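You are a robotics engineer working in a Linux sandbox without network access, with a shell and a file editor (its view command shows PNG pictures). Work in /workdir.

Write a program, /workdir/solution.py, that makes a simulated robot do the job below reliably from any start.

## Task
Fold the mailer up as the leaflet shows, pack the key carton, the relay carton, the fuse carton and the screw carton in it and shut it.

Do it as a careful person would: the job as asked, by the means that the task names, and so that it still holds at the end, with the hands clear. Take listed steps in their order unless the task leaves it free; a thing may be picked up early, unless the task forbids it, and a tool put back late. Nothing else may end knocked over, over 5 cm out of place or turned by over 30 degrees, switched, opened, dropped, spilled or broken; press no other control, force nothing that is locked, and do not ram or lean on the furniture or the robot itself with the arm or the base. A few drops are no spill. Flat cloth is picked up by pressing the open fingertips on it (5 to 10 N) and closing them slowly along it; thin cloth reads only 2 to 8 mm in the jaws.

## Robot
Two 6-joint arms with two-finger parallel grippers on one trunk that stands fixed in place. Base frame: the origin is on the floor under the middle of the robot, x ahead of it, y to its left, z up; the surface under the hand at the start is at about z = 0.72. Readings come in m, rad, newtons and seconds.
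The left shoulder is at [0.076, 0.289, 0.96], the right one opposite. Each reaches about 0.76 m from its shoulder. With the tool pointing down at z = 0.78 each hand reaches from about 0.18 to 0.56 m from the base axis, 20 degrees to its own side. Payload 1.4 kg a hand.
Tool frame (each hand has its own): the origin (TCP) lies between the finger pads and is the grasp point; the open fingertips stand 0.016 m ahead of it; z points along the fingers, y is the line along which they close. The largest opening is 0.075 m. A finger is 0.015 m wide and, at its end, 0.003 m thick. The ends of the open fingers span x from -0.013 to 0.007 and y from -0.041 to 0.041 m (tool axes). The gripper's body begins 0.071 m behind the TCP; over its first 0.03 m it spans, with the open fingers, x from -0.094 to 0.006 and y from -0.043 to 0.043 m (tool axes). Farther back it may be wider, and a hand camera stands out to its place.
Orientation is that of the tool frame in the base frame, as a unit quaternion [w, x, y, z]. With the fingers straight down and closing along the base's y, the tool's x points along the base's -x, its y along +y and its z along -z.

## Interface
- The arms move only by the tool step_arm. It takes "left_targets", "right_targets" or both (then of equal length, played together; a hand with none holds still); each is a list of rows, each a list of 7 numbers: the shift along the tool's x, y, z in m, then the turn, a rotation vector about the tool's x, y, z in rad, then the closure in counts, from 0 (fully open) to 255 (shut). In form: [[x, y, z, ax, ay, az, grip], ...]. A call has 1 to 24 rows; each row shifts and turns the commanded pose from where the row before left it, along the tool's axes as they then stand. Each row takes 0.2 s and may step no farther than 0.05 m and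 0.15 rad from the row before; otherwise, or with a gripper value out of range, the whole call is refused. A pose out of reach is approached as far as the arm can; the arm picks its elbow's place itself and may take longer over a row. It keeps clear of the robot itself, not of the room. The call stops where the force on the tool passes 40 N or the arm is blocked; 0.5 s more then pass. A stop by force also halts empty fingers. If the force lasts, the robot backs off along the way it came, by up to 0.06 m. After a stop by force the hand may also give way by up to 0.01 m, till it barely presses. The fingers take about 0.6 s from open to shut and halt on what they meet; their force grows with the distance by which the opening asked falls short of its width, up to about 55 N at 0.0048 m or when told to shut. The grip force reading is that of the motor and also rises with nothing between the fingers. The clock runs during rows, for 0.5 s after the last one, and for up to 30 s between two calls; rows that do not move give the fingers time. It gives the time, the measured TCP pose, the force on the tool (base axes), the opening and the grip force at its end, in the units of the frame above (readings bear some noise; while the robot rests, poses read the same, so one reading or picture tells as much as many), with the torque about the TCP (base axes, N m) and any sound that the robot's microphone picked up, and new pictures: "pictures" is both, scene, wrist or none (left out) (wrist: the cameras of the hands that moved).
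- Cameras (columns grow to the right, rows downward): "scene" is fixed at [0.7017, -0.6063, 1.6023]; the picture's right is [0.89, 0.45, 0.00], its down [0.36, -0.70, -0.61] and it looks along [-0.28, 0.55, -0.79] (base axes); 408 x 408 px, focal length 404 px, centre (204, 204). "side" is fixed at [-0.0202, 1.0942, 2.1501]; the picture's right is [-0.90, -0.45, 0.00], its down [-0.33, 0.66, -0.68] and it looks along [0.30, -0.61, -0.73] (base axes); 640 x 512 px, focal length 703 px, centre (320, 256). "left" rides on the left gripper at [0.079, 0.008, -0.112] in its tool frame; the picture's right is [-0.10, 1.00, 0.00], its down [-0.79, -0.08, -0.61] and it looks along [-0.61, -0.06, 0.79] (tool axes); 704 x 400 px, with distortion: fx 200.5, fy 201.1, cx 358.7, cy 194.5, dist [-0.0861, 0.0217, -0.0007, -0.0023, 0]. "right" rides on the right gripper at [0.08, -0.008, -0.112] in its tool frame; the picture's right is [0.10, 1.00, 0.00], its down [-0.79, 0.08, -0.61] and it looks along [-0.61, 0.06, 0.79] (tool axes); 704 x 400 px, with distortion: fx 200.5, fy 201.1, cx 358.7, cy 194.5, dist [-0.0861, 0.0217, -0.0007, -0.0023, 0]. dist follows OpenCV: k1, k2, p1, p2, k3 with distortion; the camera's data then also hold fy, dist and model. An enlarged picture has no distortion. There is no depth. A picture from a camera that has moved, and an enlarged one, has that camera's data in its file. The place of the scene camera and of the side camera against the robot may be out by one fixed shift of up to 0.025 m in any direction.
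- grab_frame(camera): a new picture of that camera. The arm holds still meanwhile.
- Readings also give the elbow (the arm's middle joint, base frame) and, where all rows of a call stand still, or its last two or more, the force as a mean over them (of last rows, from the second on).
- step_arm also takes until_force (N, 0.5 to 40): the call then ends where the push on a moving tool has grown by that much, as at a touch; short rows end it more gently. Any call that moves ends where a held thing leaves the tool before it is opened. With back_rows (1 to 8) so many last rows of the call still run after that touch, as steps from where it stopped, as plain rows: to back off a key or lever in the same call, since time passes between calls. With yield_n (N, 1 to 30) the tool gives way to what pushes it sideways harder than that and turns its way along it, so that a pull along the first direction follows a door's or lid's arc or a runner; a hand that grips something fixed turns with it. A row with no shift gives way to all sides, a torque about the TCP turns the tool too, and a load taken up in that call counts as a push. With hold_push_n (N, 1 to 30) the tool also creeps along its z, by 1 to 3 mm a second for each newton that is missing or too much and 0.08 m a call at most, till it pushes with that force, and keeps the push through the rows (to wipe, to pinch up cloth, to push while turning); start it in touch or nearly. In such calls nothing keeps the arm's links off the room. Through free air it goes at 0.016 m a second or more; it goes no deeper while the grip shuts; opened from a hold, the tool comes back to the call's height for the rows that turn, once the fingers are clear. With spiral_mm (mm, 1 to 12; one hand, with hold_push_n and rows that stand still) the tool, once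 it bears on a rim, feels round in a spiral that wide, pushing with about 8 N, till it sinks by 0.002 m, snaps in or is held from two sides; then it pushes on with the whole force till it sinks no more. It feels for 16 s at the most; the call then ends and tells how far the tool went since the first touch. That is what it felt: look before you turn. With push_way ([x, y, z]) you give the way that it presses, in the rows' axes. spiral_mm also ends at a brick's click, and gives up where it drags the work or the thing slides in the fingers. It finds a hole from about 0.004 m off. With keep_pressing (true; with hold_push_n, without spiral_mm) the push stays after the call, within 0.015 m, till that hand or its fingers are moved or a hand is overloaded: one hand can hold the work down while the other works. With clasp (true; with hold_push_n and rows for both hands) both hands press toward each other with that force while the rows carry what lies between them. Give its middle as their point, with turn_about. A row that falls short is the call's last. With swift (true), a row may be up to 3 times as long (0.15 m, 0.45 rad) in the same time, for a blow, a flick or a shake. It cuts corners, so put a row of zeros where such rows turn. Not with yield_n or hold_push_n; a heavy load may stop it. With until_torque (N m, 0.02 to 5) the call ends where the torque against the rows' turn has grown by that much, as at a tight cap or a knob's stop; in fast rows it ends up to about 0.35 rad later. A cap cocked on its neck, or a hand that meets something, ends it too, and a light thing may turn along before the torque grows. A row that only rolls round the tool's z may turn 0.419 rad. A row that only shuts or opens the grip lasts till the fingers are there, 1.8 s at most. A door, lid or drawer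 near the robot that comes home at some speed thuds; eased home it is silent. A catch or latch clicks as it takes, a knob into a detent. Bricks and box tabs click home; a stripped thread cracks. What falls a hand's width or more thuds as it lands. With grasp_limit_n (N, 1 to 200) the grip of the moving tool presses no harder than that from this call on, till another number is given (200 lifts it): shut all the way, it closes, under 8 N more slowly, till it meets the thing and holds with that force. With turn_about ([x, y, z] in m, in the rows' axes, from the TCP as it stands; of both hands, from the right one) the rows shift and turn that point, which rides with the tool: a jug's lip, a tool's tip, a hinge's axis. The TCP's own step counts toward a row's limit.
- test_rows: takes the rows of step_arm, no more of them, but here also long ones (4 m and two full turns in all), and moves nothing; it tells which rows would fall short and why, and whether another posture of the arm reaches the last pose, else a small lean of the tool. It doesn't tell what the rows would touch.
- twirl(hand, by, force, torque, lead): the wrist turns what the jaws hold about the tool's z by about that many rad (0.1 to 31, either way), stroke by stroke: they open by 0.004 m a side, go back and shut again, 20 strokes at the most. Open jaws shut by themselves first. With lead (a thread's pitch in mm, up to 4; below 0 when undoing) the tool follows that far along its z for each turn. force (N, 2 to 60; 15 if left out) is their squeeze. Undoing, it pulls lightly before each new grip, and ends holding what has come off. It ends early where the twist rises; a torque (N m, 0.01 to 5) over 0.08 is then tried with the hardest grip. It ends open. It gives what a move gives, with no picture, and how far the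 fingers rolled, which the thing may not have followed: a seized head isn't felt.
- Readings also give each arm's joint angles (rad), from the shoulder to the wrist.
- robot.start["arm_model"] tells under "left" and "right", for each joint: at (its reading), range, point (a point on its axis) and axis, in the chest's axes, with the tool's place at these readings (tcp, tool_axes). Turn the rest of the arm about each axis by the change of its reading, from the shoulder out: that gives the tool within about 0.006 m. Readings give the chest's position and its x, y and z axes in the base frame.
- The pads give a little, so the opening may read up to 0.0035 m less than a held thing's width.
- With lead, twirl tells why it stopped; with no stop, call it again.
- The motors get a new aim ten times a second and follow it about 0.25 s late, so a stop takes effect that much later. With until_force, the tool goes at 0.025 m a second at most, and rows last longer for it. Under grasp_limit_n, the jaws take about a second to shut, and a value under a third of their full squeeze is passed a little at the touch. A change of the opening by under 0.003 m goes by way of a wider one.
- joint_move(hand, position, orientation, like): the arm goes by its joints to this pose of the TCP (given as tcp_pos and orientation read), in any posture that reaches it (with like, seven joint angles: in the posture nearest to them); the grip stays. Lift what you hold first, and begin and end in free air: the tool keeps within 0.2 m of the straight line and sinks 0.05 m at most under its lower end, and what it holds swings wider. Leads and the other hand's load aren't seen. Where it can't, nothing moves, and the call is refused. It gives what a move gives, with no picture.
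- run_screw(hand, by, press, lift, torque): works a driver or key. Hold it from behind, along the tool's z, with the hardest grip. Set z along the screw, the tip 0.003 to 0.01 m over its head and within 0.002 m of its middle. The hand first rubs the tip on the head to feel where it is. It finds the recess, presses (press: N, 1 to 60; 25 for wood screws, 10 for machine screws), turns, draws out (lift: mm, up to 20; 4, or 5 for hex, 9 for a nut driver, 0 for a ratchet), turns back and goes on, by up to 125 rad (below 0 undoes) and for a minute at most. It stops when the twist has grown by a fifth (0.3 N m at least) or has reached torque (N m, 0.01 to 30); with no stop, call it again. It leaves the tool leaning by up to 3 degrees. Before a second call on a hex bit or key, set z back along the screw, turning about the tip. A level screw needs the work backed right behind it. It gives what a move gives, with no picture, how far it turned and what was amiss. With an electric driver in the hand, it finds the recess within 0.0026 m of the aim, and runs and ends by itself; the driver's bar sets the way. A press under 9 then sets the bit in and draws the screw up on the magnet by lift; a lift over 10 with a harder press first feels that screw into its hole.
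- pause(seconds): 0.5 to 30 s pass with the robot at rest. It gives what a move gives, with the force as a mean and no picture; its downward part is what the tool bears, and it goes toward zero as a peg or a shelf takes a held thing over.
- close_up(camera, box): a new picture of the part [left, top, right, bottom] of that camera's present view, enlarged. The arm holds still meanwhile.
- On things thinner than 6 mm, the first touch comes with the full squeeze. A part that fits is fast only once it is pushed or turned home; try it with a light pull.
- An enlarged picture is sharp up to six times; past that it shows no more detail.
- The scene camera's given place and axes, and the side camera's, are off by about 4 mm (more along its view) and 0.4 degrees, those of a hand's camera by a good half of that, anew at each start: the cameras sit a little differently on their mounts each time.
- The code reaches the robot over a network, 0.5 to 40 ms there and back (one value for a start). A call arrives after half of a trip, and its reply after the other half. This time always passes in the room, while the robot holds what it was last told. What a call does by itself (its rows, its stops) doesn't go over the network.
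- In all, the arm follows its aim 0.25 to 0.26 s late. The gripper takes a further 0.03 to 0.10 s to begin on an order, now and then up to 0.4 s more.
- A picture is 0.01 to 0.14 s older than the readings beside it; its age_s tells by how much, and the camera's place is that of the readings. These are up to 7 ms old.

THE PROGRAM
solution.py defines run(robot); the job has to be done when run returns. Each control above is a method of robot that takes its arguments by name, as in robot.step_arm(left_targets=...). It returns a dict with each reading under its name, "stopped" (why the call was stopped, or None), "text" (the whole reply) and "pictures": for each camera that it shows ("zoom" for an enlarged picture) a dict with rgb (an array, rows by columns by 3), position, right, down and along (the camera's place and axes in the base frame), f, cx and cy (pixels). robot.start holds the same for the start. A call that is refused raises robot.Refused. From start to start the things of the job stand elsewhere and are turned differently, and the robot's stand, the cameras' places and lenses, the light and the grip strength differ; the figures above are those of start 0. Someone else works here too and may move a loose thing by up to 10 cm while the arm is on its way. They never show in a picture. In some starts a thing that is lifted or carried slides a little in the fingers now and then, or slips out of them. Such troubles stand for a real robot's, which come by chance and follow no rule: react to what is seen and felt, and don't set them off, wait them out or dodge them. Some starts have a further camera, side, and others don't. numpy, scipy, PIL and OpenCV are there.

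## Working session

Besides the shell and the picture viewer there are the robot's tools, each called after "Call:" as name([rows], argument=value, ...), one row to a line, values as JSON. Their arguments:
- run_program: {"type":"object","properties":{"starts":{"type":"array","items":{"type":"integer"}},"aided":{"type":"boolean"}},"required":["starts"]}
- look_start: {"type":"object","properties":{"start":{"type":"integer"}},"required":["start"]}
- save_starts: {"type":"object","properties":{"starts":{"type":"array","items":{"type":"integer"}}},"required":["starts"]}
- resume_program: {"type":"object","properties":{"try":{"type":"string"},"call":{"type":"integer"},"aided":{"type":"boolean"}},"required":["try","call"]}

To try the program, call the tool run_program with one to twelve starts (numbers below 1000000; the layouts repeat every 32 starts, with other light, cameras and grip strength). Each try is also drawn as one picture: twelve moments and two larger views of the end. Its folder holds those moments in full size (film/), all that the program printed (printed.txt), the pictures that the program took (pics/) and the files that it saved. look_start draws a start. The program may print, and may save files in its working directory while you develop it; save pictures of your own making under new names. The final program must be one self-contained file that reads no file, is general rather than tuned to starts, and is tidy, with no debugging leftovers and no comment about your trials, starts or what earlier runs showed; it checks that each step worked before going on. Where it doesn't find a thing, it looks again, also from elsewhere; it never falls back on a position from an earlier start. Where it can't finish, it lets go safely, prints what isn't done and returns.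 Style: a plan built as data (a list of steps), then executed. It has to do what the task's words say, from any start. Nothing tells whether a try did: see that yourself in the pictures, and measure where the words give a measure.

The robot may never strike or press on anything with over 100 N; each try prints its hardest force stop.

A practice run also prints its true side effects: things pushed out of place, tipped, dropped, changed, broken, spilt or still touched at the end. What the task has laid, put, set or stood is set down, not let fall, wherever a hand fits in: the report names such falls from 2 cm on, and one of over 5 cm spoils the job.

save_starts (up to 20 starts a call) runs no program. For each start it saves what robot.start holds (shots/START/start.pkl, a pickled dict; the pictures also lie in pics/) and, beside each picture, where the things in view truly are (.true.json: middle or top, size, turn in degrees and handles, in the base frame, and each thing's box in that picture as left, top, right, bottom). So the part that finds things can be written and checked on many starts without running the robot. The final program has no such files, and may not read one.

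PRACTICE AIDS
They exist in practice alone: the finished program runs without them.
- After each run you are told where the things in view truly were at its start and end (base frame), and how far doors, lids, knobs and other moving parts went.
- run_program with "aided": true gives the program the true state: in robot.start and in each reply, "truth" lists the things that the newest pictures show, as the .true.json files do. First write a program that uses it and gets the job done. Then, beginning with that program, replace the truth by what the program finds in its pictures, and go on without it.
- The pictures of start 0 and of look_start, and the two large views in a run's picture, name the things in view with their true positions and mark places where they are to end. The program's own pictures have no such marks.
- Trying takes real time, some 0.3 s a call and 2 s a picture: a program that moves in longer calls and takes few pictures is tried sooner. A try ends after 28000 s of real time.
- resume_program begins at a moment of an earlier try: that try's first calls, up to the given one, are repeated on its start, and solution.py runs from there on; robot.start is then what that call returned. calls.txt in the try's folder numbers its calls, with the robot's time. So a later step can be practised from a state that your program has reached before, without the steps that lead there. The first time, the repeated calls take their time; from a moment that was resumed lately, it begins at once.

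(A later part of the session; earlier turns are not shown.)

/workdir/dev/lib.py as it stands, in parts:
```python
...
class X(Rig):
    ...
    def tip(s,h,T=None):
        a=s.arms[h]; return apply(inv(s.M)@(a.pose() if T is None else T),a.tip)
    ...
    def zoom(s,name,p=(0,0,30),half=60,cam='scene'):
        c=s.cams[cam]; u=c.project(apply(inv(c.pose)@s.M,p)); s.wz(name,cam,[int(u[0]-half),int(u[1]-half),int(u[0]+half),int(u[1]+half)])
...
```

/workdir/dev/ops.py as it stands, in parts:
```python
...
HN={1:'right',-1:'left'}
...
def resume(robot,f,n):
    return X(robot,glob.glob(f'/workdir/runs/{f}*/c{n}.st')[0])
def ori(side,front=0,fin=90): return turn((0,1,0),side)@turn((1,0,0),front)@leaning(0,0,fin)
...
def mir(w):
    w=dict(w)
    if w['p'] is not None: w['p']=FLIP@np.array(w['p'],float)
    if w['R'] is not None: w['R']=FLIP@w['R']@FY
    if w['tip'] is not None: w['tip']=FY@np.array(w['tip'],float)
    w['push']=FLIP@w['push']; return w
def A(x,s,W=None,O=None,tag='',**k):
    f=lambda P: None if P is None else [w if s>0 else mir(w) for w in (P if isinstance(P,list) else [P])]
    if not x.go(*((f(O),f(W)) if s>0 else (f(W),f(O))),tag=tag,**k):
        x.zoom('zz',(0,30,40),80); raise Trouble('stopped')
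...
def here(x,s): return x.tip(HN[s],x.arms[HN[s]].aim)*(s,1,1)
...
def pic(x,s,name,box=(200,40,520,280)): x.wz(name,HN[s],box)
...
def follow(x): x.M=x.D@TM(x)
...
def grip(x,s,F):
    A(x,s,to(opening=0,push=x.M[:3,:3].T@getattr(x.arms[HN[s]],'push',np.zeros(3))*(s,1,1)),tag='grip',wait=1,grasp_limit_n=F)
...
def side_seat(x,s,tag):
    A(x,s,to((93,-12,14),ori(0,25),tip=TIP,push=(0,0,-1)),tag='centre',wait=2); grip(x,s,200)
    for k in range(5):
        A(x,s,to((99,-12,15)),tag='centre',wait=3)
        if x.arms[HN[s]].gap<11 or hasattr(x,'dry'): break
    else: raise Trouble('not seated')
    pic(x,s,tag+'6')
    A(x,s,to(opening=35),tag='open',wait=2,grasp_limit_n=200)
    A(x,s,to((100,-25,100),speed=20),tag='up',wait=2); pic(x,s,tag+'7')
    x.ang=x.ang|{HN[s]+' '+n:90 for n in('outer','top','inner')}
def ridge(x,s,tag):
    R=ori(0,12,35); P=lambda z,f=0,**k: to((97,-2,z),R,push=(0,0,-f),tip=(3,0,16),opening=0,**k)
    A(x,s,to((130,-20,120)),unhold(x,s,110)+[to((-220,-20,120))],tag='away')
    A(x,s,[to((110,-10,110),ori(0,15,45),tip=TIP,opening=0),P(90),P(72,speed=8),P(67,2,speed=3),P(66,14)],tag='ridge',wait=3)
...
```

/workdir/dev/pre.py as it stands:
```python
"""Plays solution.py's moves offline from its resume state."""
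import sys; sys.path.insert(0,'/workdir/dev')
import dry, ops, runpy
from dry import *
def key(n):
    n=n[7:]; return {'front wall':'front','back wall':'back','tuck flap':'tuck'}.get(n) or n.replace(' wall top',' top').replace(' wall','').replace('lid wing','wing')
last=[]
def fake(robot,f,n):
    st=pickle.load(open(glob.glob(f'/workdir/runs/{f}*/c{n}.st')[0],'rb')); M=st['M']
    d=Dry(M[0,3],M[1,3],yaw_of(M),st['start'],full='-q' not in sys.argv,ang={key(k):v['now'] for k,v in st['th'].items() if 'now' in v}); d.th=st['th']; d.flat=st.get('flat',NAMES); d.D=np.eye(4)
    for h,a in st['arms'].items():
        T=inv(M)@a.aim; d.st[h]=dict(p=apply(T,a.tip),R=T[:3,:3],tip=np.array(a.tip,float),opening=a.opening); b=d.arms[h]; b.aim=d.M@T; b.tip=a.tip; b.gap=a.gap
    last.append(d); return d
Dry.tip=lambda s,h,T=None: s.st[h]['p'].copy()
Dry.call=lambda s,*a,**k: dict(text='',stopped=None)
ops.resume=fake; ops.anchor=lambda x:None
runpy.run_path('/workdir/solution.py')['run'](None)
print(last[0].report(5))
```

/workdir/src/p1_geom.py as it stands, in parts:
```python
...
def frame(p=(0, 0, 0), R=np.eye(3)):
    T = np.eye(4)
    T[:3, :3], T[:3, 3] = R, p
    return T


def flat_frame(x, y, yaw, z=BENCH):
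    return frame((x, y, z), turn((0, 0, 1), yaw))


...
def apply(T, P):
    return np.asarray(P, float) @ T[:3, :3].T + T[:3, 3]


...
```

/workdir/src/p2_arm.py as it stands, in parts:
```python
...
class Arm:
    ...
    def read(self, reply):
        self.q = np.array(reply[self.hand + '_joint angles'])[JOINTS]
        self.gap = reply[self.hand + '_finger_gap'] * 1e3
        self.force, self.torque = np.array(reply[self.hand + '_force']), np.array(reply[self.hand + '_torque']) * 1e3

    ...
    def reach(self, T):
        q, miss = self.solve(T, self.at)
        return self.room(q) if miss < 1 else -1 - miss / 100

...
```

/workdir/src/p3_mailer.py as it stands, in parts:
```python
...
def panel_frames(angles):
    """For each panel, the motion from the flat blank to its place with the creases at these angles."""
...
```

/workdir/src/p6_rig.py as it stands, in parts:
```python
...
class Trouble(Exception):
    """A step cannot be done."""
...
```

```bash
cd /workdir; python3 - <<'E'
s=open('/workdir/dev/ops.py').read()
s=s.replace("""    else: raise Trouble('not seated')
    pic(x,s,tag+'6')
""","""    else: raise Trouble('not seated')
    grip(x,s,7)
    for F in (12,15,18,21,24):
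        z=x.tip(HN[s])[2]
        A(x,s,to((99,-12,z-2),push=(0,0,-F)),tag='down',wait=2)
        if hasattr(x,'dry') or 'click' in x.r['text'] or z<10: break
    A(x,s,to((99,-12,x.tip(HN[s])[2]+1)),tag='ease'); pic(x,s,tag+'6')
""")
s+='''
def front_hold(x,s,X=-55):
    """the other hand takes the front wall"""
    R=ori(0,0,0); P=lambda z,**k: to((X,-62,z),R,tip=TIP,**k)
    A(x,-s,[mir(w) for w in(to((-130,-60,130),ori(0,0,45),tip=TIP,opening=40),P(95),P(34,speed=20))],tag='over',wait=2)
    A(x,-s,to(opening=16),tag='near'); grip(x,-s,200)
    A(x,-s,mir(P(34,push=(0,0,-10))),tag='hold')
def front_free(x,s):
    p=here(x,-s); A(x,-s,to(p),tag='ease'); A(x,-s,to(opening=30),tag='open',wait=2,grasp_limit_n=200)
    A(x,-s,[to((p[0],p[1],95),speed=25),to((200,-50,130),ori(10,0,120))],tag='up')
def wingP(x,s,e,f=0,gap=75,off=0,r=42,lean=55,out=0,S=62):
    T=panel_frames({'back':90,'right wing':e})['right wing']; R=ori(lean,0,0)
    return to(apply(T,(92.4+r,124.4+S,-off))-R[:,2]*out,R,push=T[:3,2]*f,opening=gap,tip=(1,gap/2,16))|dict(ang={HN[s]+' wing':e})
def wing(x,s,tag):
    W=lambda *a,**k: wingP(x,s,*a,**k)
    A(x,s,[to((230,20,150),ori(30,0,45),tip=TIP,opening=75),W(0,off=22,out=50),W(0,off=22)],tag='behind',wait=2)
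    A(x,s,[W(e,f,off=o) for e,f,o in((0,0,8),(15,1.5,4),(30,2,3),(50,2.3,2),(70,2.5,1),(90,2.5,0))],speed=8,tag='90'); x.zoom(tag+'0',(0,60,110),70)
    A(x,s,[W(e,f,g) for e,f,g in((105,2.5,66),(120,2,55),(135,1,42),(150,0,28),(163,0,18))],speed=8,tag='163',wait=2); x.zoom(tag+'1',(0,60,110),70)
    A(x,s,to((54,59,126),tip=TIP),tag='centre'); grip(x,s,200); A(x,s,to(),wait=3,tag='flat'); x.zoom(tag+'2',(0,60,110),70)
def wing_off(x,s,tag):
    W=lambda *a,**k: wingP(x,s,*a,**k)
    A(x,s,[W(e,0,g) for e,g in((150,28),(135,42),(120,55),(100,68),(80,70))]+[W(75,0,70,out=70)|dict(speed=25,ang={HN[s]+' wing':90})],speed=12,tag='off',wait=2); x.zoom(tag+'3',(0,60,110),70)
def tuckP(x,s,lam,tau,N=0,T=0,rho=40,off=0,X=20,R=None,gap=0,fin=180,front=0,side=0,B=90):
    F=panel_frames({'back':B,'lid':lam,'tuck':tau})['tuck']; R=ori(side,front,fin)
    return to(apply(F,(X,244.1+rho,-off)),R,push=F[:3,2]*N+F[:3,1]*T,opening=gap,tip=(1,-gap/2*np.sign(R[1,1]),16))|dict(ang=dict(lid=lam,tuck=tau))
def tuck_fold(x,s,tag):
    P=lambda *a,**k: tuckP(x,s,*a,X=40,side=20,**k)
    A(x,s,[to((150,30,250),ori(20,0,135),tip=TIP,opening=0),to((60,88,255),ori(20,0,180)),P(0,0,off=22)],tag='behind',wait=2)
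    A(x,s,[P(0,t,n,off=o) for t,n,o in((0,0,10),(15,3,5),(30,4,3),(50,4.5,2),(70,4.5,1),(90,4.5,0),(110,4.5,0))],speed=8,tag='110',wait=2); x.zoom(tag+'0',(0,60,150),70)
    A(x,s,[P(0,t) for t in(90,70,50)]+[to((60,30,260)),to((200,0,230),ori(20,0,135))],speed=15,tag='off'); x.zoom(tag+'1',(0,60,150),70)
'''
open('/workdir/dev/ops.py','w').write(s)
E
cat > solution.py <<'E'
import sys; sys.path.insert(0,'/workdir/dev')
from ops import *
def run(robot):
    x=resume(robot,'068',232); follow(x)
    front_hold(x,1); wing(x,1,'m'); wing_off(x,1,'m'); A(x,1,to((230,-20,150),ori(20,0,60))); front_free(x,1)
    front_hold(x,-1); wing(x,-1,'n'); front_free(x,-1); tuck_fold(x,1,'o'); wing_off(x,-1,'n')
E
python3 dev/pre.py
```

```text
grip.0 | L room 0.54 f:F=-0 | R room 0.88 | hands=108
hold.0 | L room 0.54 f:F=-0 | R room 0.88 | hands=108
behind.0 | L room 0.54 f:F=-0 | R room 0.27 | hands=153
behind.1 | L room 0.54 f:F=-0 | R room 0.13(j3) | hands=123
behind.2 | L room 0.54 f:F=-0 | R room 0.36 | hands=95
90.0 | L room 0.54 f:F=-0 | R room 0.39 f:rw=2 | hands=92
90.1 | L room 0.54 f:F=-0 | R room 0.41 f:rw=1 | hands=91
90.2 | L room 0.54 f:F=-0 | R room 0.44 f:rw=3 | hands=88
90.3 | L room 0.54 f:F=-0 | R room 0.49 | hands=79
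90.4 | L room 0.54 f:F=-0 | R room 0.56 | hands=66
90.5 | L room 0.54 f:F=-0 | R room 0.63 | hands=51
163.0 | L room 0.54 f:F=-0 | R room 0.63 | hands=40
163.1 | L room 0.54 f:F=-0 | R room 0.61 | hands=30
163.2 | L room 0.54 f:F=-0 | R room 0.60 | hands=21
163.3 | L room 0.54 f:F=-0 | R room 0.60 f:rw=2 | hands=31
163.4 | L room 0.54 f:F=-0 | R room 0.59 f:lid=-1 f:rw=-1 | hands=46
centre.0 | L room 0.54 f:F=-0 | R room 0.59 f:lid=-1 f:rw=-1 | hands=66
grip.0 | L room 0.54 f:F=-0 | R room 0.59 f:lid=-1 f:rw=-1 | hands=71
flat.0 | L room 0.54 f:F=-0 | R room 0.59 f:lid=-1 f:rw=-1 | hands=71
off.0 | L room 0.54 f:F=-0 | R room 0.60 f:rw=2 | hands=31
off.1 | L room 0.54 f:F=-0 | R room 0.60 | hands=21
off.2 | L room 0.54 f:F=-0 | R room 0.61 | hands=30
off.3 | L room 0.54 f:F=-0 | R room 0.63 | hands=43
off.4 | L room 0.54 f:F=-0 | R room 0.59 | hands=58
off.5 | L room 0.54 f:F=-0 | R room 0.23 | hands=97
.0 | L room 0.54 f:F=-0 | R room 0.43 | hands=164
ease.0 | L room 0.54 f:F=-0 | R room 0.43 | hands=164
grip.0 | L room 0.69 | R room 0.88 f:F=-0 | hands=79
hold.0 | L room 0.69 | R room 0.88 f:F=-0 | hands=79
behind.0 | L room 0.80 | R room 0.88 f:F=-0 | hands=165
behind.1 | L room 0.12(j5) | R room 0.88 f:F=-0 | hands=130
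behind.2 | L room -0.04(j5) | R room 0.88 f:F=-0 | hands=95
90.0 | L room -0.06(j5) f:lw=2 | R room 0.88 f:F=-0 | hands=92
90.1 | L room -0.08(j5) f:lw=1 | R room 0.88 f:F=-0 | hands=91
90.2 | L room -0.11(j5) f:lw=3 | R room 0.88 f:F=-0 | hands=88
90.3 | L room -0.16(j5) | R room 0.88 f:F=-0 | hands=79
90.4 | L room -0.22(j5) | R room 0.88 f:F=-0 | hands=66
90.5 | L room -0.28(j5) | R room 0.88 f:F=-0 | hands=51
163.0 | L room -0.30(j5) | R room 0.88 f:F=-0 | hands=40
163.1 | L room -0.31(j5) | R room 0.88 f:F=-0 | hands=30
163.2 | L room -0.32(j5) | R room 0.88 f:F=-0 | hands=21
163.3 | L room -0.31(j5) f:lw=2 | R room 0.88 f:F=-0 | hands=31
163.4 | L room -0.30(j5) f:lid=-1 f:lw=-1 | R room 0.88 f:F=-0 | hands=46
centre.0 | L room -0.27(j5) f:lid=-1 f:lw=-1 | R room 0.88 f:F=-0 | hands=66
grip.0 | L room -0.27(j5) f:lid=-1 f:lw=-1 | R room 0.88 f:F=-0 | hands=71
flat.0 | L room -0.27(j5) f:lid=-1 f:lw=-1 | R room 0.88 f:F=-0 | hands=71
ease.0 | L room -0.27(j5) f:lid=-1 f:lw=-1 | R room 0.88 f:F=-0 | hands=71
open.0 | L room -0.27(j5) f:lid=-1 f:lw=-1 | R room 0.88 | hands=71
up.0 | L room -0.27(j5) f:lid=-1 f:lw=-1 | R room 0.80 | hands=58
up.1 | L room -0.27(j5) f:lid=-1 f:lw=-1 | R room 0.63 | hands=202
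behind.0 | L room -0.27(j5) f:lid=-1 f:lw=-1 | R room 0.08(j3) | hands=186
behind.1 | L room -0.27(j5) f:lid=-1 f:lw=-1 | R room 0.06(j3) | hands=106
behind.2 | L room -0.27(j5) f:lid=-1 f:lw=-1 | R room 0.21 | hands=71
110.0 | L room -0.27(j5) f:lid=-1 f:lw=-1 | R room 0.24 f:tuck=-1 | hands=71
110.1 | L room -0.27(j5) f:lid=-1 f:lw=-1 | R room 0.28 f:tuck=1 | hands=71
110.2 | L room -0.27(j5) f:lid=-1 f:lw=-1 | R room 0.32 f:tuck=-1 | hands=70
110.3 | L room -0.27(j5) f:lid=-1 f:lw=-1 | R room 0.37 f:tuck=0 | hands=66
110.4 | L room -0.27(j5) f:lid=-1 f:lw=-1 | R room 0.43 | hands=61
110.5 | L room -0.27(j5) f:lid=-1 f:lw=-1 | R room 0.50 | hands=59
110.6 | L room -0.27(j5) f:lid=-1 f:lw=-1 | R room 0.54 | hands=61
off.0 | L room -0.27(j5) f:lid=-1 f:lw=-1 | R room 0.50 | hands=59
off.1 | L room -0.27(j5) f:lid=-1 f:lw=-1 | R room 0.44 | hands=61
off.2 | L room -0.27(j5) f:lid=-1 f:lw=-1 | R room 0.38 f:tuck=-1 | hands=65
off.3 | L room -0.27(j5) f:lid=-1 f:lw=-1 | R room 0.17 | hands=110
off.4 | L room -0.27(j5) f:lid=-1 f:lw=-1 | R room 0.15(j3) | hands=227
off.0 | L room -0.31(j5) f:lw=0 | R room 0.15(j3) | hands=230
off.1 | L room -0.32(j5) f:lw=2 | R room 0.15(j3) | hands=237
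off.2 | L room -0.31(j5) | R room 0.15(j3) | hands=246
off.3 | L room -0.29(j5) | R room 0.15(j3) | hands=260
off.4 | L room -0.25(j5) | R room 0.15(j3) | hands=274
off.5 | L room -0.01(j5) | R room 0.15(j3) | hands=330
[(np.float64(-0.32), '163', 'l', 2, ''), (np.float64(-0.32), 'off', 'l', 1, ''), (np.float64(-0.31), '163', 'l', 1, ''), (np.float64(-0.31), '163', 'l', 3, ''), (np.float64(-0.31), 'off', 'l', 0, '')]
```

```bash
cd /workdir; cat > dev/t13.py <<'E'
from opt import *
for x0 in (360,400,430):
  for y0 in (-60,0):
    for yaw in (-105,-90,-75):
        c=chk.C(x0,y0,yaw); o=f'{x0} {y0} {yaw}: '
        for lean in (45,55,65):
            r=[]
            for e,g,off,out in((0,75,22,40),(0,75,22,0),(50,75,0,0),(90,75,0,0),(135,42,0,0),(175,6,0,0)):
                w=wingP(None,1,e,gap=g,off=off,out=out,lean=lean); r.append(c.arms['right'].reach(c.M@frame(w['p'],w['R'])@frame(-np.array(w['tip']))))
            o+=f' {lean}:{min(r):.2f}({np.argmin(r)})'
        for fin in (0,180):
            w=mir(to((-65,-62,34),ori(0,0,fin),tip=TIP)); w=to((-65,-62,34),ori(0,0,fin),tip=TIP)
            o+=f" hold{fin}:{c.arms['left'].reach(c.M@frame(w['p'],w['R'])@frame(-TIP)):.2f}"
        print(o)
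print(c.arms['right'].range)
E
cd dev; python3 t13.py
```

```text
360 -60 -105:  45:0.02(4) 55:0.01(4) 65:-0.07(5) hold0:0.81 hold180:0.03
360 -60 -90:  45:0.37(5) 55:0.42(5) 65:0.35(0) hold0:0.79 hold180:-0.32
360 -60 -75:  45:0.18(0) 55:0.05(0) 65:-0.15(0) hold0:0.75 hold180:-0.68
360 0 -105:  45:-0.25(4) 55:-0.30(4) 65:-0.42(4) hold0:0.93 hold180:0.17
360 0 -90:  45:0.15(5) 55:0.14(5) 65:0.08(5) hold0:0.91 hold180:-0.18
360 0 -75:  45:0.34(0) 55:0.24(0) 65:0.07(0) hold0:0.88 hold180:-0.55
400 -60 -105:  45:0.03(4) 55:0.01(5) 65:-0.07(5) hold0:0.74 hold180:0.09
400 -60 -90:  45:0.39(5) 55:0.42(0) 65:0.28(0) hold0:0.72 hold180:-0.24
400 -60 -75:  45:0.02(0) 55:-0.15(0) 65:-0.53(0) hold0:0.68 hold180:-0.59
400 0 -105:  45:-0.21(4) 55:-0.26(4) 65:-0.38(4) hold0:0.86 hold180:0.23
400 0 -90:  45:0.18(5) 55:0.17(5) 65:0.11(5) hold0:0.84 hold180:-0.11
400 0 -75:  45:0.19(0) 55:0.07(0) 65:-0.15(0) hold0:0.82 hold180:-0.47
430 -60 -105:  45:0.04(4) 55:0.02(5) 65:-0.07(5) hold0:0.67 hold180:0.14
430 -60 -90:  45:0.39(5) 55:0.35(0) 65:0.21(0) hold0:0.65 hold180:-0.19
430 -60 -75:  45:-0.25(0) 55:-1.12(0) 65:-1.24(0) hold0:0.61 hold180:-0.54
430 0 -105:  45:-0.18(4) 55:-0.24(4) 65:-0.36(4) hold0:0.80 hold180:0.27
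430 0 -90:  45:0.20(5) 55:0.19(5) 65:0.14(5) hold0:0.79 hold180:-0.06
430 0 -75:  45:-0.00(0) 55:-0.22(0) 65:-1.12(0) hold0:0.76 hold180:-0.41
[[-2.58  3.02]
 [-1.54  2.06]
 [ 0.03  3.05]
 [-1.54  1.54]
 [ 0.03  3.11]
 [-2.06  2.06]]
```

```bash
cd /workdir; python3 - <<'E'
s=open('/workdir/dev/ops.py').read()
s=s.replace("def front_hold(x,s,X=-55):","def front_hold(x,s,X=-68,place=None):")
s=s.replace("""    A(x,-s,mir(P(34,push=(0,0,-10))),tag='hold')""","""    if place:
        A(x,-s,mir(P(36)),tag='lift'); x.M=flat_frame(place[0],place[1]*s,-90)
        if hasattr(x,'dry'): x.c.M=x.M
        A(x,-s,[mir(P(36)),mir(P(33))],tag='carry',speed=15,spin=.06,wait=2)
    A(x,-s,mir(P(34,push=(0,0,-10))),tag='hold')
    if place and not hasattr(x,'dry'): x.zoom('zc',(0,30,60),80); x.D=x.D.copy(); follow(x)""")
open('/workdir/dev/ops.py','w').write(s)
E
cat > solution.py <<'E'
import sys; sys.path.insert(0,'/workdir/dev')
from ops import *
def run(robot):
    x=resume(robot,'068',232); follow(x)
    front_hold(x,1,place=(380,-60)); wing(x,1,'m'); wing_off(x,1,'m'); A(x,1,to((230,-20,150),ori(20,0,60))); front_free(x,1)
    front_hold(x,-1,place=(380,-60)); wing(x,-1,'n'); front_free(x,-1); tuck_fold(x,1,'o'); wing_off(x,-1,'n')
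E
python3 dev/pre.py | grep -v "^90\|^off"; grep -n "def anchor\|def follow" dev/ops.py
```

```text
grip.0 | L room 0.59 f:F=-0 | R room 0.88 | hands=121
lift.0 | L room 0.58 f:F=0 | R room 0.88 | hands=121
carry.0 | L room 0.76 f:F=0 | R room 0.89 | hands=123
carry.1 | L room 0.76 f:F=-0 | R room 0.89 | hands=123
hold.0 | L room 0.76 f:F=-0 | R room 0.89 | hands=123
behind.0 | L room 0.76 f:F=-0 | R room 0.43 | hands=168
behind.1 | L room 0.76 f:F=-0 | R room 0.40 | hands=135
behind.2 | L room 0.76 f:F=-0 | R room 0.60 | hands=107
163.0 | L room 0.76 f:F=-0 | R room 0.58 | hands=53
163.1 | L room 0.76 f:F=-0 | R room 0.53 | hands=43
163.2 | L room 0.76 f:F=-0 | R room 0.48 | hands=34
163.3 | L room 0.76 f:F=-0 | R room 0.45 f:rw=2 | hands=38
163.4 | L room 0.76 f:F=-0 | R room 0.43 f:lid=-1 f:rw=-1 | hands=51
centre.0 | L room 0.76 f:F=-0 | R room 0.44 f:lid=-1 f:rw=-1 | hands=70
grip.0 | L room 0.76 f:F=-0 | R room 0.44 f:lid=-1 f:rw=-1 | hands=78
flat.0 | L room 0.76 f:F=-0 | R room 0.44 f:lid=-1 f:rw=-1 | hands=78
.0 | L room 0.76 f:F=-0 | R room 0.54 | hands=177
ease.0 | L room 0.76 f:F=-0 | R room 0.54 | hands=177
grip.0 | L room 0.70 | R room 0.98 f:F=-0 | hands=89
lift.0 | L room 0.70 | R room 0.97 f:F=0 | hands=89
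carry.0 | L room 0.67 | R room 0.76 f:F=0 | hands=90
carry.1 | L room 0.67 | R room 0.76 f:F=-0 | hands=90
hold.0 | L room 0.67 | R room 0.76 f:F=-0 | hands=90
behind.0 | L room 0.43 | R room 0.76 f:F=-0 | hands=168
behind.1 | L room 0.40 | R room 0.76 f:F=-0 | hands=135
behind.2 | L room 0.60 | R room 0.76 f:F=-0 | hands=107
163.0 | L room 0.58 | R room 0.76 f:F=-0 | hands=53
163.1 | L room 0.53 | R room 0.76 f:F=-0 | hands=43
163.2 | L room 0.48 | R room 0.76 f:F=-0 | hands=34
163.3 | L room 0.45 f:lw=2 | R room 0.76 f:F=-0 | hands=38
163.4 | L room 0.43 f:lid=-1 f:lw=-1 | R room 0.76 f:F=-0 | hands=51
centre.0 | L room 0.44 f:lid=-1 f:lw=-1 | R room 0.76 f:F=-0 | hands=70
grip.0 | L room 0.44 f:lid=-1 f:lw=-1 | R room 0.76 f:F=-0 | hands=78
flat.0 | L room 0.44 f:lid=-1 f:lw=-1 | R room 0.76 f:F=-0 | hands=78
ease.0 | L room 0.44 f:lid=-1 f:lw=-1 | R room 0.76 f:F=-0 | hands=78
open.0 | L room 0.44 f:lid=-1 f:lw=-1 | R room 0.76 | hands=78
up.0 | L room 0.44 f:lid=-1 f:lw=-1 | R room 0.58 | hands=74
up.1 | L room 0.44 f:lid=-1 f:lw=-1 | R room 0.70 | hands=202
behind.0 | L room 0.44 f:lid=-1 f:lw=-1 | R room 0.19 | hands=186
behind.1 | L room 0.44 f:lid=-1 f:lw=-1 | R room -0.39(j3) MISS15 | hands=106
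behind.2 | L room 0.44 f:lid=-1 f:lw=-1 | R room -0.34(j3) MISS8 | hands=71
110.0 | L room 0.44 f:lid=-1 f:lw=-1 | R room -0.18(j3) MISS1 f:tuck=-1 | hands=71
110.1 | L room 0.44 f:lid=-1 f:lw=-1 | R room 0.12(j3) f:tuck=1 | hands=71
110.2 | L room 0.44 f:lid=-1 f:lw=-1 | R room 0.21 f:tuck=-1 | hands=70
110.3 | L room 0.44 f:lid=-1 f:lw=-1 | R room 0.30 f:tuck=0 | hands=66
110.4 | L room 0.44 f:lid=-1 f:lw=-1 | R room 0.38 | hands=61
110.5 | L room 0.44 f:lid=-1 f:lw=-1 | R room 0.45 | hands=59
110.6 | L room 0.44 f:lid=-1 f:lw=-1 | R room 0.50 | hands=61
[(np.float64(-1.15), 'behind', 'r', 1, ''), (np.float64(-1.08), 'behind', 'r', 2, ''), (np.float64(-1.01), '110', 'r', 0, ''), (np.float64(0.11), '110', 'r', 1, ''), (np.float64(0.11), 'off', 'r', 3, '')]
38:def anchor(x): x.D=x.M@inv(TM(x))
39:def follow(x): x.M=x.D@TM(x)
```

```bash
cd /workdir; ls; ls src dev; wc -l src/*.py dev/*.py; cat solution.py
```

```text
dev
pics
runs
shots
solution.py
src
start0
v
dev:
__pycache__
arm.py
base.py
c1.py
cal.pkl
cal10.pkl
cal27.pkl
calfit.py
chk.py
dry.py
e1.py
exp.py
exp2.py
fitkp.py
fric.py
geo.py
layouts.py
lib.py
mkcal.py
model.py
mont.py
ops.py
ops_old.py
opt.py
ortho.py
pnp0.py
pre.py
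sets.pkl
show.sh
summ.py
t1.py
t10.py
t11.py
t12.py
t13.py
t2.py
t3.py
t4.py
t5.py
t6.py
t7.py
t8.py
t9.py

src:
p1_geom.py
p2_arm.py
p3_mailer.py
p4_see.py
p6_rig.py
    77 src/p1_geom.py
   109 src/p2_arm.py
    76 src/p3_mailer.py
   171 src/p4_see.py
    81 src/p6_rig.py
    36 dev/arm.py
    56 dev/base.py
    10 dev/c1.py
    27 dev/calfit.py
    68 dev/chk.py
    72 dev/dry.py
    37 dev/e1.py
    79 dev/exp.py
    75 dev/exp2.py
    13 dev/fitkp.py
    17 dev/fric.py
    27 dev/geo.py
    26 dev/layouts.py
    79 dev/lib.py
    16 dev/mkcal.py
    70 dev/model.py
    14 dev/mont.py
   227 dev/ops.py
   193 dev/ops_old.py
    67 dev/opt.py
    18 dev/ortho.py
    34 dev/pnp0.py
    18 dev/pre.py
    13 dev/summ.py
    15 dev/t1.py
     6 dev/t10.py
    12 dev/t11.py
     5 dev/t12.py
    15 dev/t13.py
    53 dev/t2.py
    12 dev/t3.py
     5 dev/t4.py
    18 dev/t5.py
    13 dev/t6.py
    13 dev/t7.py
    19 dev/t8.py
    18 dev/t9.py
  2010 total
import sys; sys.path.insert(0,'/workdir/dev')
from ops import *
def run(robot):
    x=resume(robot,'068',232); follow(x)
    front_hold(x,1,place=(380,-60)); wing(x,1,'m'); wing_off(x,1,'m'); A(x,1,to((230,-20,150),ori(20,0,60))); front_free(x,1)
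    front_hold(x,-1,place=(380,-60)); wing(x,-1,'n'); front_free(x,-1); tuck_fold(x,1,'o'); wing_off(x,-1,'n')
```

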